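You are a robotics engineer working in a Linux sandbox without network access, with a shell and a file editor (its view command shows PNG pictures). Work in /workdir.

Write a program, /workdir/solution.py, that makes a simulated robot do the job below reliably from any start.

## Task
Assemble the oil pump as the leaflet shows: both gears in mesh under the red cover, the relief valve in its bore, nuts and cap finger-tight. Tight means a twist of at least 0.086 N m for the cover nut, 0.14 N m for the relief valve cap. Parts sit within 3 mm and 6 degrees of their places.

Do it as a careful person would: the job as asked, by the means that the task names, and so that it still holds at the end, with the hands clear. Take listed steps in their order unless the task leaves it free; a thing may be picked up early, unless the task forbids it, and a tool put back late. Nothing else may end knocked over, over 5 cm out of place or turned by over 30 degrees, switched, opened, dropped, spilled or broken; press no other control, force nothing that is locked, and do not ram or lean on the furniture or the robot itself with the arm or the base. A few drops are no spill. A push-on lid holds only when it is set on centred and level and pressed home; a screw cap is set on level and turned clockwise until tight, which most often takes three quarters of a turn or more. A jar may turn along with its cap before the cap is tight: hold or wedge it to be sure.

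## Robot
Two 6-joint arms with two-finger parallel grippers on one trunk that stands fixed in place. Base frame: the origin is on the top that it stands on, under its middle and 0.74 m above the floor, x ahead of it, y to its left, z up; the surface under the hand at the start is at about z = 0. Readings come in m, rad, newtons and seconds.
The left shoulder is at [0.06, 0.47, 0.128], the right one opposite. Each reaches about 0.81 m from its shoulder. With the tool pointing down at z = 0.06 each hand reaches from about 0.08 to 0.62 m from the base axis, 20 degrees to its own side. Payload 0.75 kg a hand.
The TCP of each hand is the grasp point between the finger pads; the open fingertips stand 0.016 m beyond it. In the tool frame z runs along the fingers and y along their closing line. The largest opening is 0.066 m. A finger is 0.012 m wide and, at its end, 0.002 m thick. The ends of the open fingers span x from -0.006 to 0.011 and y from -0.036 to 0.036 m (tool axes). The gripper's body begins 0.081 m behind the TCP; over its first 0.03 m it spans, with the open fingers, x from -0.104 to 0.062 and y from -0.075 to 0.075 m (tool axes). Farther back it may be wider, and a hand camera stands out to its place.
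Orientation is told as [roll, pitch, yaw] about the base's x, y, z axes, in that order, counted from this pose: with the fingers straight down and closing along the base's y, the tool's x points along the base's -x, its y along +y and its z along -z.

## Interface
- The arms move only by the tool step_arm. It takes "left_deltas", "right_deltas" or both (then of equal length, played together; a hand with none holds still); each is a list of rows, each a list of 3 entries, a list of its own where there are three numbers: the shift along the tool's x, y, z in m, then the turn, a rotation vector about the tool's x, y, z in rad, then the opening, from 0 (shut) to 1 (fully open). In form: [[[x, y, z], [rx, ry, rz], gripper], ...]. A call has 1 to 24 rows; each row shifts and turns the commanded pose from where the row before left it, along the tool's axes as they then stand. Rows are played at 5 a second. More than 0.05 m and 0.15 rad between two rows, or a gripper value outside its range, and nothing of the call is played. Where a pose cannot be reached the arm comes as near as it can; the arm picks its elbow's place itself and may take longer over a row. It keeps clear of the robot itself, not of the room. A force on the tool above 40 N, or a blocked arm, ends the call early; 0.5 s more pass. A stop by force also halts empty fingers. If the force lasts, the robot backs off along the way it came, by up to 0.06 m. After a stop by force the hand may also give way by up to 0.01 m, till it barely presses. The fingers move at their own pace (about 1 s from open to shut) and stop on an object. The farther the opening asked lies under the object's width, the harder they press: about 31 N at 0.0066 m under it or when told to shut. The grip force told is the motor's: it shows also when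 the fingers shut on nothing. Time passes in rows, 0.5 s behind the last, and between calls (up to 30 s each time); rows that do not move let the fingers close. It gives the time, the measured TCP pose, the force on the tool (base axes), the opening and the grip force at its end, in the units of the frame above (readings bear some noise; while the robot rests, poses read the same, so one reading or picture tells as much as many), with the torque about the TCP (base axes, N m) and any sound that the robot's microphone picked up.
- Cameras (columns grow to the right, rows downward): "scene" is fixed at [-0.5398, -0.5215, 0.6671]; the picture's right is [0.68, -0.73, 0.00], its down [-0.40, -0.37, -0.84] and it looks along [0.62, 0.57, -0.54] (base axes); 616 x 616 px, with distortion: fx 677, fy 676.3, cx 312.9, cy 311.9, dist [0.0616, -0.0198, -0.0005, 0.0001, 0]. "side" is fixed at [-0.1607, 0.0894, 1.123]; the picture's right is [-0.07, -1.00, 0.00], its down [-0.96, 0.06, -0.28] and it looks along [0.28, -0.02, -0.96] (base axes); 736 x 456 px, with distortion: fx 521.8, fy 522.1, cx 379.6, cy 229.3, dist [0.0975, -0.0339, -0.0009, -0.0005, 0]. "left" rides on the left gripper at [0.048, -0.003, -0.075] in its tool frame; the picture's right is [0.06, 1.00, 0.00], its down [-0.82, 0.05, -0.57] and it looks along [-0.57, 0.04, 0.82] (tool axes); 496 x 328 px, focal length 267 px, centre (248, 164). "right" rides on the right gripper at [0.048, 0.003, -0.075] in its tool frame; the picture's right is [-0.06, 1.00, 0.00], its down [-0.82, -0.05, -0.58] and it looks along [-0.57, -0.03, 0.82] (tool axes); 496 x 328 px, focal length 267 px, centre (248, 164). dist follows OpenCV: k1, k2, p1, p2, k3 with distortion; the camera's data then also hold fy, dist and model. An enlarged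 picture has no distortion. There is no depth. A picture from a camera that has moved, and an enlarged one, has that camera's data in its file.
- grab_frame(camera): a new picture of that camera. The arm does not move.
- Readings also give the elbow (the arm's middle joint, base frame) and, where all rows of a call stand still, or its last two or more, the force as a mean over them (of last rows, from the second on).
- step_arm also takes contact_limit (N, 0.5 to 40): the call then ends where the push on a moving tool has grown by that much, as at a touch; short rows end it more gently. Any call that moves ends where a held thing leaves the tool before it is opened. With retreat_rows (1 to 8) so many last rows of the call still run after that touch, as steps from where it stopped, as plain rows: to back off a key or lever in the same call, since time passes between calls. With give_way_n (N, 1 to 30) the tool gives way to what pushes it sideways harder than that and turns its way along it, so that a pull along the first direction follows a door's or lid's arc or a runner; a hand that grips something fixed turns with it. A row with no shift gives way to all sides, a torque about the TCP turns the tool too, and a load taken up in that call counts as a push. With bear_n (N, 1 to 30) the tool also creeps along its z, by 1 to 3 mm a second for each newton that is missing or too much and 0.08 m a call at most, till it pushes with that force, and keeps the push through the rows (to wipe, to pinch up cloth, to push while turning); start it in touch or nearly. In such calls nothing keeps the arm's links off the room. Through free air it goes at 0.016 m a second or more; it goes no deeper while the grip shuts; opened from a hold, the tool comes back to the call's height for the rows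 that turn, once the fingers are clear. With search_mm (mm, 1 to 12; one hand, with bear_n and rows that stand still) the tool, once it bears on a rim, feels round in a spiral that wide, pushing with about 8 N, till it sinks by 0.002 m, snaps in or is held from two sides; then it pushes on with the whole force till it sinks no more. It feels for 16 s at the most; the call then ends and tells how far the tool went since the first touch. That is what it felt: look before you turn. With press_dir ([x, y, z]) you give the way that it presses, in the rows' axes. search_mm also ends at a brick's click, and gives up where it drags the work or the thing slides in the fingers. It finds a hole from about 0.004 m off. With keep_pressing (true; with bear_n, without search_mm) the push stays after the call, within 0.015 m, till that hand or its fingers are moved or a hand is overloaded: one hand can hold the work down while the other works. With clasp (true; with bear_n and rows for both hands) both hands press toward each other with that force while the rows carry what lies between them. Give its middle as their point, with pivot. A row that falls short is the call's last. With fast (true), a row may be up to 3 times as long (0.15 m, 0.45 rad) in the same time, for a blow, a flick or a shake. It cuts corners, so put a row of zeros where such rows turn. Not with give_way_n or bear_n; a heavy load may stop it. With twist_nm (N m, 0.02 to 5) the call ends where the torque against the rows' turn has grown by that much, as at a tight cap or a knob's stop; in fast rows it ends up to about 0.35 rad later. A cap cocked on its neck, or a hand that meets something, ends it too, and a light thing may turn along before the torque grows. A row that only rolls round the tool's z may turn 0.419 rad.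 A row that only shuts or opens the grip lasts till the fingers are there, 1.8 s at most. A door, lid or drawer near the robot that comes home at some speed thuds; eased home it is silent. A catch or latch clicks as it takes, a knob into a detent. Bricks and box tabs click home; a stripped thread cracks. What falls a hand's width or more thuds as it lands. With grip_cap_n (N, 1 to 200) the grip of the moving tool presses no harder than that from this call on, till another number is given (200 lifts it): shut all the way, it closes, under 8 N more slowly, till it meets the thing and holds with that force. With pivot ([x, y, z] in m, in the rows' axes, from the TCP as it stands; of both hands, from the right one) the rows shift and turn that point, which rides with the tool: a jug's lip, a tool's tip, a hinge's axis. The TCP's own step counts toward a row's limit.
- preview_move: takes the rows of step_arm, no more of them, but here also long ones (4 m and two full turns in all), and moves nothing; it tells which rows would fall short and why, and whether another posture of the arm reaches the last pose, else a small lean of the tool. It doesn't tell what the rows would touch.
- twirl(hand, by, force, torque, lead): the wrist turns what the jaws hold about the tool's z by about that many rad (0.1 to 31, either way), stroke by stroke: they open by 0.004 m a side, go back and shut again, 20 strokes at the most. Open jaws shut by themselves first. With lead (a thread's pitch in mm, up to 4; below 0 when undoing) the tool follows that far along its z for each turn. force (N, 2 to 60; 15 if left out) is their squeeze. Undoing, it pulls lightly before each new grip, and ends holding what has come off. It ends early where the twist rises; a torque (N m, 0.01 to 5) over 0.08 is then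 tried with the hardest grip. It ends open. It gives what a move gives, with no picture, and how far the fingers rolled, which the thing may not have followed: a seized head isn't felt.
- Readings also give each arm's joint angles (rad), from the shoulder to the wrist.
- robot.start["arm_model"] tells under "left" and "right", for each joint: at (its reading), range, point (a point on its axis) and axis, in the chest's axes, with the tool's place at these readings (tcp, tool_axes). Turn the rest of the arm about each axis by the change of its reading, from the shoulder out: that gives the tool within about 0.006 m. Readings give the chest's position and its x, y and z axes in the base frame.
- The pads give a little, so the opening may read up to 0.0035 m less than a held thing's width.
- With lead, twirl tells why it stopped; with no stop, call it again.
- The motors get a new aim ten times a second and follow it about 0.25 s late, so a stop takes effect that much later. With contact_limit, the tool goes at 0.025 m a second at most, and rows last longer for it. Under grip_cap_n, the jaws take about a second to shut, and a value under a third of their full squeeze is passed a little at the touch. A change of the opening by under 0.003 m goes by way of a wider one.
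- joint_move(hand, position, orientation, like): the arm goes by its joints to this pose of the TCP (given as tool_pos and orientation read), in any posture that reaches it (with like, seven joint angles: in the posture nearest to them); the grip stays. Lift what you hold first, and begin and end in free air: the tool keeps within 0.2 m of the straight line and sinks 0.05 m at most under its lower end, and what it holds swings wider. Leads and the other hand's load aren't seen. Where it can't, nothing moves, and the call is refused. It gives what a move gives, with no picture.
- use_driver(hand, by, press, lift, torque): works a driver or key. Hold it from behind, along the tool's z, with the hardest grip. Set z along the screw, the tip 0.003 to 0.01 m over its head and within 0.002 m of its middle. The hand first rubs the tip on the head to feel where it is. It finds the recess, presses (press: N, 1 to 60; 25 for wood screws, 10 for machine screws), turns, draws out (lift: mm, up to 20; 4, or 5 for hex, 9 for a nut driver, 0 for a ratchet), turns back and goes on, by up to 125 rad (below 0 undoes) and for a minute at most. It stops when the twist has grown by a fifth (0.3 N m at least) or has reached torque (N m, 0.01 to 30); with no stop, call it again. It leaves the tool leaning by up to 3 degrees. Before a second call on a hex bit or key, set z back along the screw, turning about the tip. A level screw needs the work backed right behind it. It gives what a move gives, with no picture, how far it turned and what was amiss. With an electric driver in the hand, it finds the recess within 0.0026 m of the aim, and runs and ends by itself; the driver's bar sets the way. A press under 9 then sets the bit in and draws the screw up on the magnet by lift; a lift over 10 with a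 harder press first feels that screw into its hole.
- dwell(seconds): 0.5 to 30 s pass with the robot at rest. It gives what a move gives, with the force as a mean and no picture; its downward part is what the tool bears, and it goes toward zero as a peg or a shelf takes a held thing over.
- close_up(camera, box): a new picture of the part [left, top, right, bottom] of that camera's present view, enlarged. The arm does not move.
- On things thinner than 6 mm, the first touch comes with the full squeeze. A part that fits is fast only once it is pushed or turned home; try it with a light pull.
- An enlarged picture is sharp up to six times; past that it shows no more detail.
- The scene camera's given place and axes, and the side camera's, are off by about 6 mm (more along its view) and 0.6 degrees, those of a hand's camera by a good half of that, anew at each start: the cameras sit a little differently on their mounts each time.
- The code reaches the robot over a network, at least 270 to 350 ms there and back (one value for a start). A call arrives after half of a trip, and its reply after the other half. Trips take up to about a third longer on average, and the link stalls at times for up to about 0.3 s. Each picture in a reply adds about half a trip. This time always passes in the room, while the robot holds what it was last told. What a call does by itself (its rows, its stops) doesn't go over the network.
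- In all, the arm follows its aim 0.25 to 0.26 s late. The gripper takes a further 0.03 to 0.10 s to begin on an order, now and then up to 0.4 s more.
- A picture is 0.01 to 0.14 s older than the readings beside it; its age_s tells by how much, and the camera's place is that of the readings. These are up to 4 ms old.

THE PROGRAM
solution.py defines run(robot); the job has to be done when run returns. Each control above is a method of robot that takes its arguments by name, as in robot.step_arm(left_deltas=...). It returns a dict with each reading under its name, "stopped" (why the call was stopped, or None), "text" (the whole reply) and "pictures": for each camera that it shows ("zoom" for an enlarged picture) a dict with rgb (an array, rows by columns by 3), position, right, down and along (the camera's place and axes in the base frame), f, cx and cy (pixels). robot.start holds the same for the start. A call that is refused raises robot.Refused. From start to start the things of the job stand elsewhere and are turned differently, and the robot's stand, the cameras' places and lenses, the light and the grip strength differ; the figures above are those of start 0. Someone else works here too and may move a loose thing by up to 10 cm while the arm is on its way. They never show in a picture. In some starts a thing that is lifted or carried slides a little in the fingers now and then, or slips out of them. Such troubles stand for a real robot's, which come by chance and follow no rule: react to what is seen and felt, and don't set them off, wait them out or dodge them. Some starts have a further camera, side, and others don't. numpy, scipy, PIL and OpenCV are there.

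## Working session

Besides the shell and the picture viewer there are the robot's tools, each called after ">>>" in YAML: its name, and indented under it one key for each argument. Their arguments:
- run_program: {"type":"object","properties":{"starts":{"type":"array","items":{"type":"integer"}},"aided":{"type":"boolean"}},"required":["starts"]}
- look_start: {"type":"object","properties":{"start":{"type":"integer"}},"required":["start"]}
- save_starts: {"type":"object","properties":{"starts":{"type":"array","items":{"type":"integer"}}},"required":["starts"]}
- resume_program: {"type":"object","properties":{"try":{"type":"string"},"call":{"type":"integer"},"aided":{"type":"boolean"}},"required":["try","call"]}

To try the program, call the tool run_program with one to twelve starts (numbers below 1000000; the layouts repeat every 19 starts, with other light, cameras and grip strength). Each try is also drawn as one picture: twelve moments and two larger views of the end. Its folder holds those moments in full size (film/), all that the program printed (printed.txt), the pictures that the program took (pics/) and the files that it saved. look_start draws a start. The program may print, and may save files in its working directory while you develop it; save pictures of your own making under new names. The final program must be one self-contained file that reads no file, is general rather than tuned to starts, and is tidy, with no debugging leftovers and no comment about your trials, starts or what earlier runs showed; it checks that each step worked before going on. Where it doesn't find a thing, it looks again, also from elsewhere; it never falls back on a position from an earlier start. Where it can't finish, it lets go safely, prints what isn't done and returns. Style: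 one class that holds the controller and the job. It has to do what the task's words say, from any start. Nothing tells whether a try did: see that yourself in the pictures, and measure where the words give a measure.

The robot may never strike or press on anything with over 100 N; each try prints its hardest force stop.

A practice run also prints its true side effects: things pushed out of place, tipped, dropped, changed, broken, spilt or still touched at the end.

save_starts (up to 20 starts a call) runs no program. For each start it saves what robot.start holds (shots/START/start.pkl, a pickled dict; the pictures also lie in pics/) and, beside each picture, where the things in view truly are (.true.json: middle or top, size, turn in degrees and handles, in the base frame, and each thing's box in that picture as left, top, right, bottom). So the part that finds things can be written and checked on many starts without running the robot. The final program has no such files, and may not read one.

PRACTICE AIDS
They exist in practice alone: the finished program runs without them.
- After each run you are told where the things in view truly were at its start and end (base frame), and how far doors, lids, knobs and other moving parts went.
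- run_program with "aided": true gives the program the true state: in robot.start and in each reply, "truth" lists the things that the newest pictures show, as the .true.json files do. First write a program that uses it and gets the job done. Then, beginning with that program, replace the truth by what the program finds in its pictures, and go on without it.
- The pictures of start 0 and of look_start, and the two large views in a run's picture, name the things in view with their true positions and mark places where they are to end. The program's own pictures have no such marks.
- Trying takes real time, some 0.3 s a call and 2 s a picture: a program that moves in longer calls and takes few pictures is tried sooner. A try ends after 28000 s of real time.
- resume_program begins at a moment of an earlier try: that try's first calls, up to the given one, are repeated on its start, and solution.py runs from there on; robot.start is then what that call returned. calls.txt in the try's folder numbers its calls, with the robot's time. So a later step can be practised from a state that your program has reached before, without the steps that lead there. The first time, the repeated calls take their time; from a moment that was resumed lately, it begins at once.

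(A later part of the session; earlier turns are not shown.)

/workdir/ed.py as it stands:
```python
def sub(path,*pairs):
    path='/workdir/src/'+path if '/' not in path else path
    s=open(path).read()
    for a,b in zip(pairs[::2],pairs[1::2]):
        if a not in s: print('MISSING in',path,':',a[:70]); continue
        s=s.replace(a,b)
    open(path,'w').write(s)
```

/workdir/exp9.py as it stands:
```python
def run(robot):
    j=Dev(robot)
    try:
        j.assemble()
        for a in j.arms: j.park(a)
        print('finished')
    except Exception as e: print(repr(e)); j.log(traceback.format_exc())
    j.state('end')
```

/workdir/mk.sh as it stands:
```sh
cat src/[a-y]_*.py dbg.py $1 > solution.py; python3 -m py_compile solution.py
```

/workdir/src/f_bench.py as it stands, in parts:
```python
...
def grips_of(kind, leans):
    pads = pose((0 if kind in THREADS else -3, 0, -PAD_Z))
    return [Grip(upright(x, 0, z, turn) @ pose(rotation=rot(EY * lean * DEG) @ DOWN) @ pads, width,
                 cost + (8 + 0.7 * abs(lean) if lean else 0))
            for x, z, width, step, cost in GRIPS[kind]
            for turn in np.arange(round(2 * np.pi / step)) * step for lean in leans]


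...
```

```bash
cd /workdir && cat src/a_geom.py src/b_shapes.py
```

```text
"""Assemble the oil pump: gears, cover, nuts, relief plunger, spring and cap.

Lengths are in millimetres and angles in radians; a pose is a 4x4 matrix. The
readings of the arms are too coarse for these fits, so every grasp and every
insertion is steered by matching edge models of the parts to camera pictures.
"""
import copy
import itertools

import cv2
import numpy as np
from scipy.spatial import ConvexHull, cKDTree
from scipy.spatial.transform import Rotation

DEG = np.pi / 180
EX, EY, EZ = np.eye(3)


# ------------------------------------------------------------------ geometry

def rot(vector):
    """Rotation matrix of a rotation vector."""
    return cv2.Rodrigues(np.asarray(vector, float))[0]


def rotvec(matrix):
    return Rotation.from_matrix(matrix[:3, :3]).as_rotvec()


def pose(position=(0, 0, 0), rotation=None):
    T = np.eye(4)
    T[:3, 3] = position
    if rotation is not None:
        T[:3, :3] = rotation
    return T


def upright(x, y, z=0.0, yaw=0.0):
    return pose((x, y, z), rot(EZ * yaw))


def inv(T):
    return pose(-T[:3, :3].T @ T[:3, 3], T[:3, :3].T)


def apply(T, points):
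    return np.asarray(points, float) @ T[:3, :3].T + T[:3, 3]


def unit(v):
    return v / np.maximum(np.linalg.norm(v, axis=-1, keepdims=True), 1e-9)


def nudged(T, step):
    """T shifted by step[:3] and turned about its own origin by step[3:]."""
    return pose(T[:3, 3] + step[:3], rot(step[3:]) @ T[:3, :3])


def between(A, B):
    """The step that nudges pose A into pose B."""
    return np.r_[B[:3, 3] - A[:3, 3], rotvec(B[:3, :3] @ A[:3, :3].T)]


def raised(T, height):
    return pose(EZ * height) @ T


def yaw_of(T):
    return np.arctan2(T[1, 0], T[0, 0])


def tilt_of(T):
    return np.arccos(np.clip(T[2, 2], -1, 1))


def wrap(angle, period=2 * np.pi):
    return (angle + period / 2) % period - period / 2


def apart(A, B):
    """Horizontal distance between the origins of two poses."""
    return np.linalg.norm(A[:2, 3] - B[:2, 3])


class Solid:
    """A convex body, given by its corners."""

    def __init__(self, corners):
        self.planes = np.unique(ConvexHull(corners).equations.round(5), axis=0)

    def outside(self, points):
        """How far points lie outside each of its faces."""
        return points @ self.planes[:, :3].T + self.planes[:, 3]

    def hides(self, points, eye):
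        start, end = self.outside(points), self.outside(eye)
        cut = start / (start - end + 1e-9)
        enter = np.where(start > end, cut, 0).max(1, initial=0)
        return enter < np.where(start < end, cut, 1).min(1, initial=1)


def corners_of(*boxes):
    return np.array([corner for box in boxes for corner in itertools.product(*box)], float)


# -------------------------------------------------------------------- shapes

def ring(radius, x=0.0, y=0.0, corners=48):
    a = np.arange(corners) * 2 * np.pi / corners
    return np.c_[x + radius * np.cos(a), y + radius * np.sin(a)]


def hexagon(across_flats):
    return ring(across_flats / np.sqrt(3), corners=6)


def hull(*outlines):
    points = np.vstack(outlines)
    return points[ConvexHull(points).vertices]


class Shape:
    """A part as its edges, for matching, and as a height map, for what it hides.

    An edge sample is a point, a tangent and a radius. With a radius it stands for
    the outline of a round rod about that point, which depends on the viewpoint.
    """
    CELL = 0.25

    def __init__(self, colour, reach, period, spacing):
        self.colour = colour
        self.reach = reach        # radius of a cylinder about z that holds the part
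        self.period = period      # turn about z after which it looks the same; 0 if round
        self.spacing = spacing
        self.edges = np.zeros((0, 7))
        cells = int(2 * (reach + 1) / self.CELL)
        self.low = np.full((cells, cells), np.inf, np.float32)
        self.high = np.full((cells, cells), -np.inf, np.float32)
        self.height = 0.0
        self.riders = ()          # the shapes fitted to it, with their poses

    def line(self, start, end, radius=0.0):
        self.path(np.array([start, end], float), radius)

    def path(self, corners, radius=0.0, keep=None):
        steps = np.diff(corners, axis=0)
        run = np.r_[0, np.cumsum(np.linalg.norm(steps, axis=1))]
        count = max(2, round(run[-1] / self.spacing))
        at = (np.arange(count) + 0.5) * run[-1] / count
        leg = np.searchsorted(run, at) - 1
        tangents = unit(steps[leg])
        points = corners[leg] + tangents * (at - run[leg])[:, None]
        rows = np.c_[points, tangents, np.full(count, radius)]
        self.edges = np.vstack([self.edges, rows if keep is None else rows[keep(points)]])

    def loop(self, outline, z, radius=0.0, keep=None):
        closed = np.vstack([outline, outline[:1]])
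        self.path(np.c_[closed, np.full(len(closed), z)], radius, keep)

    def uprights(self, corners, z0, z1):
        for x, y in corners:
            self.line((x, y, z0), (x, y, z1))

    def rod(self, radius, z0, z1, x=0.0, y=0.0):
        for side in (radius, -radius):
            self.line((x, y, z0), (x, y, z1), side)

    def cells(self, outline):
        mask = np.zeros(self.low.shape, np.uint8)
        corners = (outline[:, ::-1] + self.reach + 1) / self.CELL - 0.5
        return cv2.fillPoly(mask, [np.round(corners * 16).astype(np.int32)], 1, shift=4)

    def fill(self, outline, z0, z1):
        """Add material, a little undersize so that it does not hide its own edges."""
        mask = cv2.erode(self.cells(outline), np.ones((3, 3), np.uint8)) > 0
        self.low[mask] = np.minimum(self.low[mask], z0 + 0.2)
        self.high[mask] = np.maximum(self.high[mask], z1 - 0.2)
        self.height = max(self.height, z1)

    def bore(self, outline, floor):
        mask = cv2.dilate(self.cells(outline), np.ones((3, 3), np.uint8)) > 0
        self.high[mask] = np.minimum(self.high[mask], floor - 0.2)

    def contains(self, points):
        index = ((points[..., :2] + self.reach + 1) / self.CELL).astype(np.int32)
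        np.clip(index, 0, len(self.low) - 1, out=index)
        cell = index[..., 0] * len(self.low) + index[..., 1]
        return (points[..., 2] > self.low.take(cell)) & (points[..., 2] < self.high.take(cell))

    def hides(self, points, eye):
        """Which points, given in the part's frame, it hides from the eye."""
        ray = unit(eye - points) + 1e-9
        box = np.array([[-self.reach, -self.reach, 0], [self.reach, self.reach, self.height]])
        cuts = (box[:, None] - points) / ray
        near = np.maximum(cuts.min(0).max(1), 0.5)
        far = np.minimum(cuts.max(0).min(1), np.linalg.norm(eye - points, axis=1))
        hidden = far > near
        share = np.linspace(0, 1, 56) ** 1.6
        along = near[hidden, None] + (far - near)[hidden, None] * share
        probes = points[hidden, None] + ray[hidden, None] * along[..., None]
        hidden[hidden] = self.contains(probes).any(1)
        for rider, T in self.riders:
            hidden |= rider.hides(apply(inv(T), points), apply(inv(T), eye))
        return hidden


POCKET_X, STUD_X, TOWER_Y = 17.5, 49.0, 50.0
DECK_Z, POCKET_Z, STUD_Z, SHOULDER_Z, TOWER_Z = 48.0, 26.0, 77.0, 47.3, 58.0
TEETH_Z0, TEETH_Z1, COVER_Z = 14.1, 35.6, 14.0
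HOUSING = hull(*[ring(r, s * x) for r, x in ((28.25, POCKET_X), (9, STUD_X)) for s in (1, -1)])


def body_shape():
    s = Shape('grey', 70, 2 * np.pi, 1.6)
    feet = [(x, y) for x in (54.2, -54.2) for y in (22.2, -22.2)]
    flange = [hull(ring(17 - less, 0, TOWER_Y), *[ring(10 - less, *f) for f in feet])
              for less in (1, 2.5)]
    s.fill(flange[0], 0, 7)
    s.loop(flange[1], 4.5, 2.7)
    s.fill(HOUSING, 0, DECK_Z)
    s.loop(HOUSING, DECK_Z)
    s.fill(np.array([[-13, -40], [13, -40], [11, TOWER_Y], [-11, TOWER_Y]]), 0, 36)
    for foot in feet:
        s.bore(ring(4.2, *foot), 0)
        s.loop(ring(4.4, *foot), 7.4)
    for side in (1, -1):
        def own_half(points):
            return points[:, 0] * side > 0
        x = side * POCKET_X
        for radius, z, floor in ((22.3, DECK_Z, DECK_Z - 1.5), (21.5, DECK_Z - 1.5, POCKET_Z),
                                 (7.9, POCKET_Z, POCKET_Z - 2), (7.0, POCKET_Z - 2.3, 8)):
            s.bore(ring(radius, x), floor)
            s.loop(ring(radius, x), z, keep=own_half)
        s.rod(9.8, 12, DECK_Z - 3, side * STUD_X)
    s.rod(15.1, 12, SHOULDER_Z - 3, 0, TOWER_Y)
    s.spacing = 0.7
    for x in (STUD_X, -STUD_X):
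        s.fill(ring(3.9, x), 0, STUD_Z - 1)
        s.fill(ring(3.2, x), 0, STUD_Z)
        s.rod(3.9, DECK_Z, STUD_Z - 2, x)
        s.loop(ring(3.9, x), DECK_Z)
        s.loop(ring(3.2, x), STUD_Z)
    s.rod(11, SHOULDER_Z + 1, TOWER_Z - 2, 0, TOWER_Y)
    for radius, z in ((14.6, SHOULDER_Z), (11, TOWER_Z - 2), (9.8, TOWER_Z)):
        s.fill(ring(radius, 0, TOWER_Y), 0, z)
        s.loop(ring(radius, 0, TOWER_Y), z)
    s.bore(ring(7.3, 0, TOWER_Y), 30)
    s.loop(ring(7.3, 0, TOWER_Y), TOWER_Z)
    return s


def gear_shape(drive):
    s = Shape('grey', 21, np.pi if drive else np.pi / 5, 1.0)
    tooth = np.array([[13.1, -1.8], [16.5, -2.3], [18.5, -1.8], [20.6, -0.6]])
    tooth = np.vstack([tooth, tooth[::-1] * (1, -1)])
    teeth = np.stack([tooth @ rot(EZ * k * np.pi / 5)[:2, :2].T for k in range(10)])
    s.fill(teeth.reshape(-1, 2), TEETH_Z0, TEETH_Z1)
    for z in (TEETH_Z0, TEETH_Z1):
        s.loop(teeth.reshape(-1, 2), z)
    for x, y in ring(20, corners=10):
        s.rod(0.5, TEETH_Z0, TEETH_Z1, x, y)
    s.spacing = 0.5
    s.fill(ring(6.5), 1, 49)
    s.rod(6.5, 1, TEETH_Z0)
    s.rod(6.5, TEETH_Z1, 49)
    for z in (1, TEETH_Z1, 49):
        s.loop(ring(6.5), z)
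    if drive:
        s.fill(hexagon(11), 0, 70)
        s.loop(hexagon(10.9), 69.5)
        s.uprights(hexagon(11), 51, 69)
    else:
        s.fill(ring(5.5), 0, 50)
        s.loop(ring(5.5), 50)
    return s


def cover_shape():
    s = Shape('red', 59, 2 * np.pi, 1.4)
    s.fill(HOUSING, 0, COVER_Z)
    s.loop(HOUSING, 0)
    s.loop(HOUSING, COVER_Z)
    s.spacing = 0.8
    for radius, x in ((4.7, STUD_X), (4.7, -STUD_X), (7, -POCKET_X)):
        s.bore(ring(radius, x), 0)
        s.loop(ring(radius, x), COVER_Z)
    for x in (STUD_X, -STUD_X):
        s.rod(9, 0, COVER_Z, x)
    s.rod(11, COVER_Z, 24, POCKET_X)
    for radius, z in ((11, COVER_Z), (11, 24), (9, 26)):
        s.fill(ring(radius, POCKET_X), 0, z)
        s.loop(ring(radius, POCKET_X), z)
    return s


def nut_shape():
    s = Shape('brass', 10, np.pi / 3, 0.5)
    s.fill(ring(9.5), 0, 2)
    s.fill(hexagon(14), 0, 11)
    s.bore(ring(4.5), 0)
    s.loop(ring(9.4), 0.4)
    s.loop(ring(9.5), 1.7)
    s.loop(hexagon(13.9), 2.1)
    s.loop(hexagon(13.9), 10.85)
    s.loop(ring(4.5), 11)
    s.uprights(hexagon(14), 2, 11)
    return s


def plunger_shape():
    s = Shape('grey', 7.5, 0, 0.5)
    for radius, z in ((6.8, 1.2), (6.8, 13.6), (3.2, 14), (3.2, 34.7), (2.25, 36)):
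        s.fill(ring(radius), 1, z)
        s.loop(ring(radius), z)
    s.rod(6.8, 1, 13.3)
    s.rod(3.2, 14, 35)
    return s


def spring_shape():
    s = Shape('blue', 6.5, 0, 0.4)
    s.fill(ring(5.6), 0.8, 27.2)
    s.bore(ring(4.8), 0)
    s.height = 28
    for side in (0.8, -0.8):
        s.loop(ring(5.2), 27.2, side)
    s.loop(ring(5.2), 0.8, 0.8)
    s.rod(5.9, 1, 27)
    return s


def cap_shape():
    s = Shape('grey', 16, np.pi / 3, 0.7)
    s.fill(hexagon(27), 0, 22)
    s.loop(hexagon(27), 0)
    s.loop(ring(11.3), 0)
    s.loop(hexagon(27), 22)
    s.uprights(hexagon(27), 0, 22)
    s.rod(11.7, 22, 31)
    for radius, z in ((11.7, 31), (8.5, 34)):
        s.fill(ring(radius), 0, z)
        s.loop(ring(radius), z)
    return s


def rack_shape(length, width, height, hole_x):
    s = Shape('brass', length / 2 + 3, np.pi, 1.5)
    outline = ring(1, corners=8)[1::2] * (length, width) / np.sqrt(2)
    s.fill(outline, 0, height)
    s.uprights(outline, 0, height)
    s.loop(outline, 0)
    for loop in (outline, ring(7.3, hole_x), ring(7.3, -hole_x)):
        s.loop(loop, height)
    return s


SHAPES = {'body': body_shape(), 'drive': gear_shape(True), 'idler': gear_shape(False),
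          'cover': cover_shape(), 'nut': nut_shape(), 'plunger': plunger_shape(),
          'spring': spring_shape(), 'cap': cap_shape(),
          'gear rack': rack_shape(125, 46, 26, 34.5), 'valve rack': rack_shape(85, 29, 15, 25)}
# The tilts, in degrees, at which each kind can rest on the bench.
RESTS = {'drive': (0, 44, 90, 112), 'idler': (0, 44, 90), 'plunger': (0, 90), 'spring': (0, 90),
         'nut': (0, 105, 180), 'cap': (0, 90, 180)}


class Part:
    """A thing on the bench and what is known of it."""

    def __init__(self, kind):
        self.kind, self.shape = kind, copy.copy(SHAPES[kind])
        points = self.shape.edges[:, :3]
        self.cloud = points[np.unique((points / 3).round(), axis=0, return_index=True)[1]]
        self.box = np.c_[points.min(0), points.max(0)]
        self.solid = Solid(corners_of(self.box))
        self.T = None         # its pose, while that is known
        self.landmark = None  # its index in the calibration, while it stands on the bench
        self.seat = None      # its pose in the body's frame, once it is in

    def middle(self, T):
        return apply(T, self.box.mean(1))

    def resting(self, tilt, yaw):
        """Its pose at rest on the bench, with its middle over the origin."""
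        T = upright(0, 0, 0, yaw) @ pose(rotation=rot(EX * tilt * DEG))
        return pose(-np.r_[self.middle(T)[:2], apply(T, self.cloud)[:, 2].min() * bool(tilt)]) @ T
```

```bash
cd /workdir && cat src/c_view.py src/d_arm.py
```

```text
# -------------------------------------------------------------------- vision

def camera_pose(picture):
    axes = np.c_[picture['right'], picture['down'], picture['along']]
    return pose(np.array(picture['position']) * 1000, rot(rotvec(axes)))


class View:
    """An undistorted picture, its camera's pose T, and what may hide things in it."""
    BINS = 12

    def __init__(self, picture, T, blockers=()):
        self.rgb = np.ascontiguousarray(picture['rgb'])
        self.f = picture['f']
        self.centre = np.array([picture['cx'], picture['cy']]) - 0.5
        self.size = np.array(self.rgb.shape[1::-1])
        self.T = T
        self.blockers = list(blockers)
        self.cache = {}

    def moved(self, T):
        """The same view, told in another frame."""
        other = copy.copy(self)
        other.T, other.blockers = T @ self.T, [(blocker, T @ at) for blocker, at in self.blockers]
        return other

    def project(self, points):
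        local = apply(inv(self.T), points)
        return local[..., :2] / np.maximum(local[..., 2:], 1) * self.f + self.centre

    def rays(self, pixels):
        flat = (np.asarray(pixels, float) - self.centre) / self.f
        return unit(np.concatenate([flat, np.ones_like(flat[..., :1])], -1)) @ self.T[:3, :3].T

    def on_plane(self, pixels, z):
        rays = self.rays(pixels)
        return self.T[:3, 3] + rays * (z - self.T[2, 3]) / np.minimum(rays[..., 2:], -1e-3)

    def scale(self, point):
        """Pixels per millimetre at a point."""
        return self.f / max((point - self.T[:3, 3]) @ self.T[:3, 2], 1)

    def gradients(self, shrink=1.0):
        """Colour gradients along the columns and the rows, relative to the brightness nearby."""
        if shrink not in self.cache:
            image = self.rgb.astype(np.float32)
            if shrink > 1:
                image = cv2.resize(image, None, fx=1 / shrink, fy=1 / shrink,
                                   interpolation=cv2.INTER_AREA)
            image = cv2.GaussianBlur(image, (0, 0), 0.9 if shrink == 1 else 0.7)
            grey = image.mean(2)
            gain = 12.5 / (cv2.GaussianBlur(grey, (0, 0), 8)[..., None] + 30)
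            image += image - grey[..., None]
            self.cache[shrink] = [cv2.Sobel(image, -1, *d) * gain for d in ((1, 0), (0, 1))]
        return self.cache[shrink]

    def edge_maps(self, shrink):
        """For each direction of an edge's normal, how well such an edge fits near each pixel."""
        if ('maps', shrink) not in self.cache:
            gx, gy = self.gradients(shrink)
            xx, yy, xy = (gx * gx).mean(2), (gy * gy).mean(2), (gx * gy).mean(2)
            power, twice = np.hypot(xx - yy, 2 * xy), np.arctan2(2 * xy, xx - yy)
            maps = []
            for k in range(self.BINS):
                fit = power / (power + 3) * np.maximum(np.cos(twice - 2 * np.pi * k / self.BINS), 0) ** 3
                fit = cv2.GaussianBlur(fit.astype(np.float32), (0, 0), 0.8)
                maps.append(fit - 0.5 * cv2.blur(fit, (13, 13)))
            self.cache['maps', shrink] = maps
        return self.cache['maps', shrink]

    def open_to(self, points):
        """Which points lie in the picture and behind none of the blockers."""
        pixels = self.project(points)
        seen = ((pixels > 2) & (pixels < self.size - 3)).all(1)
        for blocker, T in self.blockers:
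            back = inv(T)
            seen[seen] = ~blocker.hides(apply(back, points[seen]), apply(back, self.T[:3, 3]))
        return seen

    def outline(self, shape, T):
        """The visible edge samples of a shape at T: indices, points, pixels, normals."""
        eye = apply(inv(T), self.T[:3, 3])
        points, tangents, radii = shape.edges[:, :3], shape.edges[:, 3:6], shape.edges[:, 6:]
        across = np.cross(tangents, unit(eye - points))
        points = points + radii * unit(across)
        seen = self.open_to(apply(T, points)) & (np.linalg.norm(across, axis=1) > 0.25)
        seen[seen] = ~shape.hides(points[seen], eye)
        placed = apply(T, points[seen])
        pixels = self.project(placed)
        along = unit(self.project(apply(T, points[seen] + 0.05 * tangents[seen])) - pixels)
        return np.flatnonzero(seen), placed, pixels, along[:, ::-1] * (1, -1)

    def edges_near(self, pixels, normals, span, keep=4):
        """Offsets along the normals, and strengths, of the best edges within span pixels."""
        shrink = float(max(1, int(span / 12)))
        steps = np.arange(-np.ceil(span / shrink) - 1, np.ceil(span / shrink) + 2)
        grid = ((pixels[:, None] + 0.5) / shrink - 0.5 + normals[:, None] * steps[:, None])
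        gx, gy = (cv2.remap(g, grid.astype(np.float32), None, cv2.INTER_LINEAR)
                  for g in self.gradients(shrink))
        nx, ny = normals[:, 0, None, None], normals[:, 1, None, None]
        level = np.sqrt(((gx * nx + gy * ny) ** 2).mean(2))
        skew = np.sqrt(((gx * ny - gy * nx) ** 2).mean(2))[:, 1:-1]
        before, here, after = level[:, :-2], level[:, 1:-1], level[:, 2:]
        strength = np.where((here > before) & (here >= after), np.maximum(here - 1.2 * skew - 0.3, 0), 0)
        offset = steps[1:-1] + 0.5 * (after - before) / np.maximum(2 * here - before - after, 1e-6)
        best = np.argsort(-strength, axis=1)[:, :keep]
        strength = np.take_along_axis(strength, best, 1)
        offset = np.where(strength > 0, np.take_along_axis(offset, best, 1), 0)
        return offset * shrink, strength / (strength + 2)

    def slopes(self, points, normals, origin):
        """Pixels that edge samples move along their normals per step of their pose."""
        local = apply(inv(self.T), points)
        by_point = np.c_[normals, -(normals * local[:, :2]).sum(1) / local[:, 2]]
        by_point = (by_point * self.f / local[:, 2:]) @ self.T[:3, :3].T
        return np.c_[by_point, np.cross(points - origin, by_point)]

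    def slide(self, shape, T, span, grain):
        """Slide the outline by up to span mm over the picture: best score and pixel shift."""
        scale = self.scale(apply(T, EZ * shape.height / 2))
        shrink = max(1.0, round(scale * grain * 2) / 2)
        _, _, pixels, normals = self.outline(shape, T)
        if len(pixels) < 20:
            return 0.0, np.zeros(2)
        some = slice(None, None, 1 + len(pixels) // 300)
        n = int(span * scale / shrink) + 1
        key = 'padded', shrink, n
        if key not in self.cache:
            self.cache[key] = [np.pad(m, n + 1) for m in self.edge_maps(shrink)]
        bins = np.round(np.arctan2(normals[some, 1], normals[some, 0]) / np.pi * self.BINS).astype(int)
        total = np.zeros((2 * n + 1, 2 * n + 1), np.float32)
        for (u, v), k in zip(((pixels[some] + 0.5) / shrink).astype(int) + 1, bins):
            total += self.cache[key][k % self.BINS][v:v + 2 * n + 1, u:u + 2 * n + 1]
        _, best, _, at = cv2.minMaxLoc(total)
        return best / len(bins), (np.array(at) - n) * shrink


class Match:
    """A fitted pose, the share of its visible edges that were found, and their number."""

    def __init__(self, T, share=0.0, count=0, information=None):
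        self.T, self.share, self.count, self.information = T, share, count, information


def refine(shape, T, views, slack, spans=(2.5, 1.2, 0.6, 0.4), anchor=None):
    """Draw a pose onto the pictures' edges; slack is its leeway about the anchor pose."""
    anchor = T if anchor is None else anchor
    stiffness = np.diag(1 / np.square(slack))
    for span in spans:
        found = []
        for view in views:
            _, points, pixels, normals = view.outline(shape, T)
            if len(points) >= 10:
                reach = max(span * view.scale(points.mean(0)), 2.5)
                offsets, strengths = view.edges_near(pixels, normals, reach)
                found.append((view.slopes(points, normals, T[:3, 3]) / reach, offsets / reach, strengths))
        if not found:
            return Match(T)
        slopes, offsets, strengths = (np.vstack(column) for column in zip(*found))
        pull, step = between(T, anchor), np.zeros(6)
        for width in (0.7, 0.5, 0.4, 0.3, 0.25, 0.25, 0.25):
            misfit = offsets - (slopes @ step)[:, None]
            weights = strengths * np.exp(-0.5 * (misfit / width) ** 2)
            weights /= (weights.sum(1, keepdims=True) + 0.15) * 8 * width ** 2
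            information = slopes.T @ (slopes * weights.sum(1, keepdims=True))
            step = np.linalg.solve(information + stiffness,
                                   slopes.T @ (weights * offsets).sum(1) + stiffness @ pull)
        T = nudged(T, step)
    hits = ((np.abs(misfit) < 0.5) & (strengths > 0.15)).any(1)
    return Match(T, hits.mean(), len(hits), information)


def locate(view, shape, T, span, turn, depth=0.0):
    """Find a shape within span mm, turn rad about its own z and depth mm in height of T."""
    turn, step = min(turn, shape.period / 2), min(2.4 / shape.reach, 0.17)
    middle, eye = apply(T, EZ * shape.height / 2), view.T[:3, 3]
    tries = []
    for k in range(-round(turn / step), round(turn / step) + 1):
        for level in range(-round(depth / 8), round(depth / 8) + 1):
            guess = raised(T @ upright(0, 0, 0, k * step), 8 * level)
            tries.append((*view.slide(shape, guess, span, 0.9 if shape.reach > 30 else 0.5), guess))
    matches = []
    for _, shift, guess in sorted(tries, key=lambda t: -t[0])[:2]:
        swing = rot(np.cross(unit(middle - eye), view.rays(view.project(middle) + shift)))
        guess = pose(eye - swing @ eye, swing) @ guess
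        spans = (3, 2, 1.2, 0.6, 0.4, 0.3)[shape.reach < 30:]
        matches.append(refine(shape, guess, [view], [10, 10, 10, 0.1, 0.1, 0.1], spans))
    return max(matches, key=lambda match: match.share)


# ------------------------------------------------------- models of the robot

FULL_GAP, TIP_Z = 66.0, 15.4
DOWN = np.diag([-1.0, 1.0, -1.0])
FINGER = [Solid(corners_of(((-2.2, 9.2), (-0.2, 2.2), (16,)), ((-16.5, 18), (3, 17), (-24,)),
                           ((-35, 26), (7, 36), (-81,)))),
          Solid(corners_of(((0, 29.5), (7, 42), (-81, -51))))]
PALM = [Solid(corners_of(box)) for box in (
    ((-35, 38), (-75, 75), (-135, -81)), ((-104, -30), (-26, 26), (-150, -81)),
    ((35, 62), (-22, 22), (-115, -68)), ((-40, 40), (-40, 40), (-230, -135)))]


def finger_poses(gap):
    return [pose(EY * side * gap / 2, np.diag([1, side, 1])) for side in (1, -1)]


def fingers_shape(gap):
    """The edges of both fingers that the hand's camera sees, in the tool's frame."""
    s = Shape('grey', 1, 2 * np.pi, 0.6)
    for T in finger_poses(gap):
        for edge in (((8.6, 0, TIP_Z), (-1.44, 0, TIP_Z)), ((-1.44, 0, TIP_Z), (-15.3, 3.6, -24)),
                     ((8.6, 1.2, TIP_Z), (17.3, 16, -24)), ((1.7, 2.0, -1.6), (10.3, 5.8, -43.9))):
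            s.line(*apply(T, edge))
    return s


def turn_between(axis, a, b):
    """The angle about an axis that takes direction a nearest to direction b."""
    return np.arctan2(np.linalg.det([axis, a, b]), a @ b - (a @ axis) * (b @ axis))


class Camera:
    """A fixed camera; errors is the estimated step from its given pose to its true one."""

    def __init__(self, name, start):
        self.name = name
        self.picture = start['pictures'][name]
        self.mount = camera_pose(self.picture)
        self.doubt = np.array([7, 7, 7, 0.01, 0.01, 0.01])
        self.errors = np.zeros(6)
        self.q = None

    def eye(self, q):
        return nudged(self.mount, self.errors)

    def slopes(self, q, point):
        """The step of a pose seen at this point per unit of each error."""
        lever = np.cross(np.eye(3), point - self.eye(q)[:3, 3]).T
        return np.block([[np.eye(3), lever], [np.zeros((3, 3)), np.eye(3)]])


class Arm(Camera):
    """An arm with its camera: errors of the mount, of the joints' zeros, and their sag."""
    JOINTS = [0, 1, 3, 4, 5, 6]
    # A joint rests off its command by its droop and friction, which grow with its torque.
    DROOP = np.array([0, 3.6, 1.0, 0, 0, 0]) * 1e-3
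    FRICTION = np.array([2.4, 0, 0, 1.2, 4.5, 3]) * 1e-3
    LOAD_FRICTION = np.array([0, 2.7, 1.7, 0, 0, 0]) * 1e-3
    LEAST_STEP = np.array([0.35, 1.4, 0.5, 0.7, 0.7, 2.0]) * 1e-3

    def __init__(self, name, start):
        super().__init__(name, start)
        model, chest = start['arm_model'][name], np.array(start['chest position']) * 1000
        self.zero, self.limits, points, axes = (np.array(model[key], float)[self.JOINTS]
                                                for key in ('at', 'range', 'point', 'axis'))
        self.points, self.axes = points * 1000 + chest.round(), unit(axes)
        self.base = self.points[1] * (1, 1, 0)
        self.home = pose(np.array(model['tcp']) * 1000 + chest.round(),
                         rot(rotvec(np.array(model['tool_axes']).T)))
        self.doubt = np.r_[[3] * 3, [0.007] * 3, 0.015, 0.02, 0.02, 0.05, 0.04, 0.04,
                           1e-6, 0.002, 0.003, 0.012, 0.008, 1e-6]
        self.errors = np.zeros(18)
        self.read(start)
        self.mount = inv(self.chain(self.q)[0]) @ self.mount
        self.command = self.q.copy()
        self.opening = FULL_GAP
        self.way = np.ones(6)                  # the way that each joint last moved
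        self.trim = {1: np.zeros(6), -1: np.zeros(6)}  # learnt part of the lead, for each way
        self.held = None
        self.hold = None                       # pose of the held part in the tool's frame
        self.width = 0.0                       # width of the held part between the pads
        self.adrift = True                     # whether the command is not known exactly
        self.parked = False

    def read(self, reply):
        """Take in a reply; its joint angles and tool pose together give finer angles."""
        q = np.array(reply[self.name + '_joint angles'])[self.JOINTS]
        turned = Rotation.from_euler('xyz', reply[self.name + '_orientation']).as_matrix()
        told = pose(np.array(reply[self.name + '_tool_pos']) * 1000, turned @ DOWN)
        T, points, axes = self.chain(q)
        weights = 1 / np.array([0.12] * 3 + [7e-4] * 3)
        slopes = np.c_[np.cross(axes, T[:3, 3] - points), axes] * weights
        self.q = q + np.linalg.solve(slopes @ slopes.T + np.eye(6) / 6e-4 ** 2,
                                     slopes @ (between(T, told) * weights))
        self.gap = reply[self.name + '_finger_gap'] * 1000
        self.torque = np.array(reply[self.name + '_torque'])

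    def chain(self, q):
        """The tool's pose and the joints' points and axes for these angles."""
        R, shift = np.eye(3), np.zeros(3)
        points, axes = np.empty((2, 6, 3))
        for j, angle in enumerate(q - self.zero):
            points[j], axes[j] = R @ self.points[j] + shift, R @ self.axes[j]
            R = R @ rot(self.axes[j] * angle)
            shift = points[j] - R @ self.points[j]
        return pose(shift, R) @ self.home, points, axes

    def gravity(self, q):
        """The torque of the links' weight on each joint, in N m."""
        T, p, axes = self.chain(q)
        moments = np.array([0 * p[0], 0.2 * p[1] + 0.6 * p[2], 0.4 * p[3], 0.3 * p[4],
                            0.47 * p[5] + 0.23 * T[:3, 3], 0 * p[5]])
        carried = np.array([2.2, 2.2, 1.4, 1.0, 0.7, 0])
        levers = np.cumsum(moments[::-1], 0)[::-1] - carried[:, None] * p
        return 9.81e-3 * (levers[:, 0] * axes[:, 1] - levers[:, 1] * axes[:, 0])

    def slant(self, q):
        """How far the true joint angles lie from the read ones."""
        return self.errors[6:12] + self.errors[12:] * self.gravity(q)

    def tool(self, q=None):
        q = self.q if q is None else q
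        return self.chain(q + self.slant(q))[0]

    def lens(self):
        return nudged(self.mount, self.errors[:6])

    def eye(self, q):
        return self.tool(q) @ self.lens()

    def slopes(self, q, point):
        T, points, axes = self.chain(q + self.slant(q))
        R = T[:3, :3]
        lever = np.cross(R.T, point - apply(T, self.lens()[:3, 3])).T
        joints = np.c_[np.cross(axes, point - points), axes].T
        return np.c_[np.block([[R, lever], [0 * R, R]]), joints, joints * self.gravity(q)]

    def solve(self, T):
        """The joint readings at which the tool truly stands at T, or None."""
        p, a, turns = self.points, self.axes, np.zeros(6)
        wrist = apply(T @ inv(self.home), p[4]) - p[1]
        upper, fore = p[2] - p[1], p[4] - p[2]
        bend = (wrist @ wrist - upper @ upper - fore @ fore) / 2 / np.sqrt((upper @ upper) * (fore @ fore))
        if abs(bend) > 0.85:
            return None
        turns[0] = turn_between(a[0], p[4] - p[1], wrist)
        bent = turn_between(a[2], upper, fore)
        turns[2] = np.sign(bent) * np.arccos(bend) - bent
        R = rot(a[0] * turns[0])
        turns[1] = turn_between(a[1], upper + rot(a[2] * turns[2]) @ fore, R.T @ wrist)
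        R = R @ rot(a[1] * turns[1]) @ rot(a[2] * turns[2])
        rest = R.T @ T[:3, :3] @ self.home[:3, :3].T
        turns[3] = turn_between(a[3], a[5], rest @ a[5])
        rest = rot(-a[3] * turns[3]) @ rest
        turns[4] = turn_between(a[4], a[5], rest @ a[5])
        turns[5] = turn_between(a[5], a[4], rot(-a[4] * turns[4]) @ rest @ a[4])
        q = self.zero + turns
        reached, points, axes = self.chain(q)
        slopes = np.c_[np.cross(axes, reached[:3, 3] - points), axes].T
        q += np.linalg.lstsq(slopes, between(reached, T), rcond=None)[0]
        q = wrap(q - self.slant(q - self.errors[6:12]))
        inside = (q > self.limits[:, 0] + 0.04) & (q < self.limits[:, 1] - 0.04)
        return q if inside.all() and q[4] > 0.25 and abs(q[3]) < 1.7 else None

    def overhang(self, q):
        """How far the elbow leans back past the arm's foot, where a wall may be."""
        upper = rot(self.axes[1] * (q[1] - self.zero[1])) @ (self.points[2] - self.points[1])
        return max(-upper @ unit((self.points[4] - self.base) * (1, 1, 0)) - 38, 0)

    def lead(self, q):
        """How far the command has to lie beyond q for the joints to come to rest there."""
        torque = self.gravity(q)
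        return (self.way * (self.FRICTION + self.LOAD_FRICTION * np.abs(torque)) - self.DROOP * torque
                + np.where(self.way > 0, self.trim[1], self.trim[-1]))

    def balance(self, q):
        """The command that urges no joint away from q."""
        return q - self.DROOP * self.gravity(q) + (self.trim[1] + self.trim[-1]) / 2

    def solids(self, T, gap):
        """The gripper at tool pose T, as solids with their poses."""
        fingers = [(solid, T @ side) for solid in FINGER for side in finger_poses(gap)]
        return fingers + [(solid, T) for solid in PALM]


class Calibration:
    """Estimates the errors of all arms and cameras from what they have seen.

    A landmark is a part that stands upright on the table, at an unknown x, y and yaw.
    """

    def __init__(self, cameras):
        self.cameras = cameras
        self.landmarks = []
        self.sightings = []
        self.finger_sightings = []
        ends = np.cumsum([len(camera.errors) for camera in cameras])
        self.columns = {c: np.arange(end - len(c.errors), end) for c, end in zip(cameras, ends)}
        self.doubt = np.concatenate([camera.doubt for camera in cameras])
        self.spread = np.diag(self.doubt ** 2)

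    def add_landmark(self, T):
        self.landmarks.append(np.r_[T[:2, 3], yaw_of(T)])
        return len(self.landmarks) - 1

    def landmark(self, index):
        x, y, yaw = self.landmarks[index]
        return upright(x, y, 0, yaw)

    @staticmethod
    def weights(match, eye, size):
        """Whitening matrix for a match, allowing for flaws of the model and of the arm."""
        ray = np.r_[match.T[:3, 3] - eye[:3, 3], 0, 0, 0] * 0.12 / size
        spread = np.linalg.inv(match.information + np.diag([1e-4] * 3 + [0.1] * 3))
        spread = 2 * spread + np.outer(ray, ray) + np.diag([0.3 ** 2] * 3 + [(0.002 + 0.08 / size) ** 2] * 3)
        return np.linalg.inv(np.linalg.cholesky(spread))

    def add(self, camera, eye, match, size, index):
        """Take in a match; it opens a new landmark unless it agrees with that of this index."""
        weights = self.weights(match, eye, size)
        if index is not None:
            misfit = between(match.T, self.landmark(index))
            spread = self.expected(camera, index) + np.linalg.inv(weights.T @ weights)
            if misfit @ np.linalg.solve(spread, misfit) > 40:
                index = None
        if index is None:
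            index = self.add_landmark(match.T)
        self.sightings.append((camera, camera.q, inv(eye) @ match.T, weights, index))
        self.solve()
        return index

    def add_fingers(self, arm, match):
        self.finger_sightings.append((arm, inv(arm.lens()) @ match.T, self.weights(match, arm.lens(), 40)))
        self.solve()

    def slopes(self, camera, q, point, index):
        which = np.r_[self.columns[camera], len(self.doubt) + 3 * index + np.arange(3)]
        return which, np.c_[camera.slopes(q, point), -np.eye(6)[:, [0, 1, 5]]]

    def expected(self, camera, index):
        """The covariance of a landmark's pose as this camera would see it now."""
        which, slopes = self.slopes(camera, camera.q, self.landmark(index)[:3, 3], index)
        return slopes @ self.spread[np.ix_(which, which)] @ slopes.T

    def solve(self, rounds=2):
        loose = np.zeros(3 * len(self.landmarks))
        prior = np.r_[self.doubt ** -2, loose + 1e-4]
        for _ in range(rounds):
            terms = []
            for arm, seen, weights in self.finger_sightings:
                slopes = np.eye(6)
                slopes[:3, 3:] = np.cross(np.eye(3), -arm.lens()[:3, 3]).T
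                terms.append((self.columns[arm][:6], slopes, between(arm.lens() @ seen, np.eye(4)), weights))
            for camera, q, seen, weights, index in self.sightings:
                T = camera.eye(q) @ seen
                terms.append((*self.slopes(camera, q, T[:3, 3], index), between(T, self.landmark(index)), weights))
            normal = np.diag(prior)
            pull = -prior * np.concatenate([camera.errors for camera in self.cameras] + [loose])
            for which, slopes, misfit, weights in terms:
                slopes, misfit = weights @ slopes, weights @ misfit
                trust = 1 / np.sqrt(1 + misfit @ misfit / 12)
                normal[np.ix_(which, which)] += trust * slopes.T @ slopes
                pull[which] += trust * slopes.T @ misfit
            self.spread = np.linalg.inv(normal)
            step = self.spread @ pull
            for camera in self.cameras:
                camera.errors += step[self.columns[camera]]
            for landmark, change in zip(self.landmarks, step[len(self.doubt):].reshape(-1, 3)):
                landmark += change
```

```bash
cd /workdir && cat src/e_find.py t12.py ed.py mont.py
```

```text
# ------------------------------------------------------------- finding things

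def sheet(x, up):
    """A point of the leaflet's face, by its x and its share of the way up."""
    return np.array([x, -96 + 139 * up, 265 * up])


def leaflet_shape():
    s = Shape('white', 1, 2 * np.pi, 4)
    for up in (0, 0.32, 0.61, 1):
        s.line(sheet(-210, up), sheet(210, up))
    for x, top in ((-210, 1), (0, 0.9), (210, 1)):
        s.line(sheet(x, 0), sheet(x, top))
    return s


LEAFLET = leaflet_shape()
LEAFLET_POINTS = np.array([point for x in np.linspace(-210, 210, 29) for up in np.linspace(0, 1, 21)
                           for point in (sheet(x, up), (x, 192 * up - 96, 0))])
WHOLE_VIEW = None
BENCH_CELLS = np.mgrid[-60:450:10, -540:541:10, 0:1].reshape(3, -1).T.astype(float)


def colour_masks(view):
    """Sort the pixels by how they differ from the green bench around them."""
    r, g, b = cv2.split(np.log(cv2.GaussianBlur(view.rgb.astype(np.float32), (0, 0), 1.0) + 6))
    tones = np.dstack([r - g, b - g, g])
    u, v = view.project(BENCH_CELLS[view.open_to(BENCH_CELLS)]).astype(int).T
    samples = tones[v, u] if len(u) > 20 else tones[::8, ::8].reshape(-1, 3)
    tones -= np.median(samples[samples[:, 0] <= np.percentile(samples[:, 0], 40)], axis=0)
    green = cv2.erode(np.float32((tones[..., 0] < 0.15) & (tones[..., 1] < 0.2)), None, iterations=2)
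    window = (int(60 * view.scale(view.on_plane(view.size / 2, 0))) + 9,) * 2
    tones -= cv2.blur(tones * green[..., None], window) / (cv2.blur(green, window)[..., None] + 0.01)
    red, blue, light = cv2.split(tones)
    masks = {'red': (red > 0.65) & (red + 1.2 * blue > 0.4),
             'brass': (red > 0.3) & (blue < -0.15) & (red + 1.2 * blue <= 0.4),
             'blue': blue > 0.25,
             'white': (red > 0.15) & (light > 0.15) & (red < 0.65),
             'thing': (red + 0.1 * np.abs(light) > 0.13) | (blue > 0.2)}
    masks['grey'] = masks['thing'] & ~(masks['red'] | masks['brass'] | masks['blue'])
    return masks


def find_leaflet(view):
    """Match the leaflet, by its white rim and its three red drawings."""
    masks = colour_masks(view)
    white, red = (cv2.blur(masks[name].astype(np.float32), (5, 5)) for name in ('white', 'red'))
    probes = [(red, x, up, 4) for x, up in ((150, 0.78), (-100, 0.19), (100, 0.13))]
    for rim, weight in ((-10, 1), (14, -1)):
        probes += [(white, x, up, weight) for x in (-180, -30, 30, 180) for up in (-rim / 300, 1 + rim / 300)]
        probes += [(white, side * (210 + rim), up, weight) for side in (1, -1) for up in (0.1, 0.28, 0.45, 0.75)]
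    cells = np.mgrid[-800:900:8, -900:900:8].transpose(1, 2, 0).astype(float)
    maps = [weight * cv2.remap(mask, view.project(np.insert(cells, 2, 265 * up, 2)).astype(np.float32),
                               None, cv2.INTER_LINEAR) for mask, _, up, weight in probes]
    tries = []
    for yaw in np.arange(0, 360, 3) * DEG:
        offsets = (apply(upright(0, 0, 0, yaw), [sheet(*probe[1:3]) for probe in probes]) / 8).round().astype(int)
        total = sum(m[35 + i:i - 35, 35 + j:j - 35] for m, (i, j, _) in zip(maps, offsets))
        i, j = np.unravel_index(total.argmax(), total.shape)
        tries.append((total.max(), upright(*cells[i + 35, j + 35], 0, yaw)))
    score, T = max(tries, key=lambda t: t[0])
    match = refine(LEAFLET, T, [view], [20, 20, 8, 0.01, 0.01, 0.1], (16, 10, 6, 4))
    match.score = score  #DBG
    return match if score > 10 else Match(T)


def blots(view, mask):
    """The patches of a mask that nothing known explains: their middles and sizes in pixels."""
    mask = cv2.morphologyEx(np.uint8(mask), cv2.MORPH_OPEN, np.ones((3, 3), np.uint8))
    pixels = np.argwhere(mask[::2, ::2])[:, ::-1] * 2
    points = view.on_plane(pixels, -0.5)
    keep = ((points > BENCH_CELLS.min(0) - 20) & (points < BENCH_CELLS.max(0) + 20)).all(1)
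    keep[keep] = view.open_to(points[keep])
    left = np.zeros_like(mask[::2, ::2])
    left[tuple(pixels[keep].T[::-1] // 2)] = 1
    _, _, stats, middles = cv2.connectedComponentsWithStats(cv2.erode(left, np.ones((2, 2), np.uint8)))
    found = []
    for (*_, width, height, count), pixel in zip(stats[1:], 2 * middles[1:] - 1):
        area = 4 * (count + width + height)
        if area > 40 * view.scale(view.on_plane(pixel, 10)) ** 2 and count > 0.22 * width * height:
            found.append((pixel, area))
    return sorted(found, key=lambda blot: -blot[1])


def overlap(view, masks, shape, T):
    """How well a shape at T covers pixels of its colour, with none round it, and how many."""
    corners = view.project(apply(T, shape.edges[::5, :3]))
    step = int(np.ptp(corners, axis=0).max() / 40) + 1
    left, top = np.maximum(corners.min(0) - 7 * step, 0).astype(int)
    right, bottom = np.minimum(corners.max(0) + 7 * step, view.size).astype(int)
    if right <= left or bottom <= top:
        return 0.0, 0.0
    v, u = np.mgrid[top:bottom:step, left:right:step]
    eye = view.T[:3, 3]
    points = eye + view.rays(np.c_[u.ravel(), v.ravel()]) * np.linalg.norm(apply(T, EZ * shape.height / 2) - eye)
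    seen = view.open_to(points).reshape(u.shape)
    inside = shape.hides(apply(inv(T), 2 * points - eye), apply(inv(T), eye)).reshape(u.shape)
    away = cv2.distanceTransform(np.uint8(~inside), cv2.DIST_L2, 3)
    rim, filled = seen & (away > 1.5) & (away < 6), (masks['thing'][v, u] * 1.0 + masks[shape.colour][v, u]) / 2
    if (seen & inside).sum() <= 0.6 * inside.sum() or not rim.any():
        return 0.0, 0.0
    return filled[seen & inside].mean() - filled[rim].mean(), filled[seen & inside].sum() * step ** 2


def recognise(view, ray, parts):
    """The part that best explains the thing along a ray, and its match; None if none does."""
    masks, pixel = colour_masks(view), view.project(view.T[:3, 3] + 100 * ray)
    best = -np.inf, None, None
    for part, tilt in [(part, tilt) for part in parts for tilt in RESTS.get(part.kind, [0])]:
        shape, tries = part.shape, []
        period = 2 * np.pi if tilt % 180 else shape.period
        for yaw in np.arange(0, period + 0.01, min(4 / shape.reach, 0.17)):
            T = part.resting(tilt, yaw)
            height = part.middle(T)[2]
            guess = upright(*view.on_plane(pixel, height)[:2]) @ T
            score, shift = view.slide(shape, guess, 6 + shape.reach / 2, 0.4 + shape.reach / 60)
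            tries.append((score, upright(*view.on_plane(pixel + shift, height)[:2]) @ T))
        for score, T in sorted(tries, key=lambda t: -t[0])[:2]:
            match = locate(view, shape, T, 3, 1.3 if tilt else 0) if score > 0.17 else Match(T)
            if match.share > 0.57 and abs(tilt_of(match.T) - tilt * DEG) < 0.25:
                fill, area = overlap(view, masks, shape, match.T)
                merit = 2 * score + match.share + fill
                rank = merit + np.log(match.share * match.count * (area + 1) ** 2) - tilt / 600
                match.parts = score, match.share, fill, merit  #DBG
                if merit > 1.8 and score > 0.2 and rank > best[0]:
                    best = rank, part, match
    return best[1:]


from dev import *
exec(open('dbg.py').read()); os.chdir('tmp/w0')
class R: pass
def layout(s):
    r=R(); r.start=pickle.load(open(f'/workdir/shots/{s}/start.pkl','rb')); j=Dev(r); d={}
    for c in('side','scene'):
        for t in json.load(open(f'/workdir/shots/{s}/pics/000_{c}.true.json'))['things']:
            if t['name'] in NAMES: d[(t['name'],tuple(t['centre']))]=t
    for t in d.values():
        p=next(p for p in j.bench.parts if p.T is None and p.kind==NAMES[t['name']]); p.T=true_pose(t)
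        if t['tilt']: p.T=upright(*p.T[:2,3])@p.resting({46:44}.get(t['tilt'],t['tilt']),{8:2.6,10:-1.6,15:-1.5,17:1.5}[s])
    p=undist(r.start['pictures']['side']); j.bench.add_fixture(apply(find_leaflet(View(p,camera_pose(p))).T,LEAFLET_POINTS),18)
    return j
if __name__=='__main__':
  for s in list(range(19))[int(sys.argv[1])::2]:
    j=layout(s); out=[]; t0=time.time()
    for kind,seat,engage in STEPS:
        part=next(p for p in j.bench.parts if p.kind==kind and p not in j.fitted); o=kind[:3]+':'
        try:
          for n in range(4):
            seats=j.seats_for(kind,seat); a,g=j.choose_grip(part,seats,engage+27); gs=[Grip(g.G,g.width)]
            c0=j.bench.pose_cost(a,part.T@g.G,g.wide,j.bench.obstacles([part]),30)
            c,_,_,T=j.bench.cheapest(part,[a],gs,None,seats if g.G[2,2]<-.9 else [],engage+20)
            o+=a.name[0].upper()+('/%d'%round(180-tilt_of(g.G)/DEG) if g.G[2,2]>-.999 else '')
            if T is not None: o+='(%d,%d)'%(c0,c); break
            for tilt in RESTS.get(kind,[0]):
                c,_,_,T=j.bench.cheapest(part,[a],gs,None,j.bench.free_spots(part,tilt),35)
                if T is not None: break
            part.T=T; o+='>%d,%d,%d>'%(*T[:2,3],tilt)
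          part.T=T; part.seat=inv(j.body.T)@T; j.fitted.append(part)
          if kind in THREADS: a,T,st=j.sweep(part); o+=a.name[0]+'%d'%round(st/DEG)
        except Setback as e: o+=' FAIL '+str(e); part.seat=seat; part.T=j.body.T@seat; j.fitted.append(part)
        out.append(o)
    print(s,round(time.time()-t0),*out,flush=True)
def sub(path,*pairs):
    path='/workdir/src/'+path if '/' not in path else path
    s=open(path).read()
    for a,b in zip(pairs[::2],pairs[1::2]):
        if a not in s: print('MISSING in',path,':',a[:70]); continue
        s=s.replace(a,b)
    open(path,'w').write(s)
import sys,cv2,numpy as np,os
def mont(files,out,n=3,w=None,label=True):
    ims=[]
    for f in files:
        im=cv2.imread(f) if isinstance(f,str) else f
        if w: im=cv2.resize(im,(w,int(im.shape[0]*w/im.shape[1])),interpolation=cv2.INTER_CUBIC if w>im.shape[1] else cv2.INTER_AREA)
        im=im.copy()
        if label and isinstance(f,str): cv2.putText(im,os.path.basename(f),(4,14),0,.45,(0,255,255),1)
        ims.append(im)
    H=max(i.shape[0] for i in ims);W=max(i.shape[1] for i in ims)
    ims=[cv2.copyMakeBorder(i,0,H-i.shape[0],0,W-i.shape[1],0) for i in ims]
    n=min(n,len(ims))
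    while len(ims)%n: ims.append(ims[0]*0)
    cv2.imwrite(out,np.vstack([np.hstack(ims[j:j+n]) for j in range(0,len(ims),n)]))
if __name__=='__main__':
    mont(sys.argv[4:],sys.argv[1],int(sys.argv[2]),int(sys.argv[3]) or None)
```

```bash
cd /workdir && python3 - <<'E'
from ed import sub
sub('f_bench.py',"(8 + 0.7 * abs(lean) if lean else 0)","(20 + 0.7 * abs(lean) if lean else 0)")
E
sh mk.sh exp9.py; ls runs | tail -3; df -h /workdir | tail -1
```

```text
016_start818
016_start999999
017_start0
/dev/vda        252G  2.7G   79G   4% /
```

>>> run_program:
  starts: [0,2]
  aided: true

```text
start 0: the program ran to its end; ended at 377 s after 205 calls; force stops 0; side effects: none; picture: runs/018_start0/film.png
truly, at the start (base frame, m): oil pump body middle [0.149, -0.045, 0.039], turned 102.0 degrees; drive gear middle [0.022, 0.153, 0.035], turned -53.0 degrees; idler gear middle [0.085, 0.231, 0.025], turned 46.0 degrees; pump cover middle [0.136, 0.121, 0.013], turned -46.0 degrees; relief plunger middle [0.048, -0.053, 0.018], turned 72.0 degrees; relief spring middle [0.148, -0.169, 0.014], turned 110.0 degrees; cover nut middle [0.16, -0.221, 0.006], turned 169.0 degrees; cover nut middle [0.317, -0.23, 0.006], turned -13.0 degrees; relief valve cap middle [0.047, -0.245, 0.017], turned 1.0 degrees; duct tape middle [0.5, -0.45, 0.024], turned -78.0 degrees; leaflet middle [0.423, 0.072, 0.133], turned -98.0 degrees
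truly, at the end (base frame, m): oil pump body middle [0.149, -0.046, 0.039], turned 102.0 degrees; drive gear middle [0.164, -0.06, 0.047], turned 147.0 degrees; idler gear middle [0.157, -0.026, 0.037], turned 39.0 degrees; pump cover middle [0.161, -0.043, 0.061], turned 103.0 degrees; relief plunger middle [0.048, -0.053, 0.018], turned 72.0 degrees; relief spring middle [0.148, -0.169, 0.014], turned 110.0 degrees; cover nut middle [0.16, -0.221, 0.006], turned 169.0 degrees; cover nut middle [0.15, 0.005, 0.074], turned 60.0 degrees; relief valve cap middle [0.047, -0.245, 0.017], turned 1.0 degrees; duct tape middle [0.5, -0.45, 0.024], turned -78.0 degrees; leaflet middle [0.423, 0.072, 0.133], turned -98.0 degrees
Setback('a pose is out of the reach of the left arm')

start 2: the program ran to its end; ended at 351 s after 201 calls; force stops 0; side effects: none; picture: runs/018_start2/film.png
truly, at the start (base frame, m): oil pump body middle [0.203, -0.011, 0.039], turned 114.0 degrees; drive gear middle [0.118, -0.195, 0.035], turned -60.0 degrees; idler gear middle [0.182, 0.279, 0.025], turned -37.0 degrees; pump cover middle [0.092, 0.167, 0.013], turned -32.0 degrees; relief plunger middle [0.318, -0.403, 0.018], turned -127.0 degrees; relief spring middle [0.215, -0.137, 0.014], turned 153.0 degrees; cover nut middle [0.05, -0.102, 0.006], turned 62.0 degrees; cover nut middle [0.067, -0.255, 0.006], turned -72.0 degrees; relief valve cap middle [0.274, -0.123, 0.017], turned -3.0 degrees; leaflet middle [0.44, -0.085, 0.133], turned -92.0 degrees; duct tape middle [0.5, -0.45, 0.024], turned -78.0 degrees
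truly, at the end (base frame, m): oil pump body middle [0.203, -0.011, 0.039], turned 114.0 degrees; drive gear middle [0.22, -0.022, 0.047], turned -50.0 degrees; idler gear middle [0.206, 0.01, 0.037], turned -64.0 degrees; pump cover middle [0.213, -0.006, 0.061], turned 114.0 degrees; relief plunger middle [0.318, -0.403, 0.018], turned -127.0 degrees; relief spring middle [0.215, -0.137, 0.014], turned 153.0 degrees; cover nut middle [0.193, 0.039, 0.074], turned -170.0 degrees; cover nut middle [0.067, -0.255, 0.006], turned -72.0 degrees; relief valve cap middle [0.274, -0.123, 0.017], turned -3.0 degrees; duct tape middle [0.5, -0.45, 0.024], turned -78.0 degrees; leaflet middle [0.44, -0.085, 0.133], turned -92.0 degrees
Setback('a pose is out of the reach of the left arm')
```

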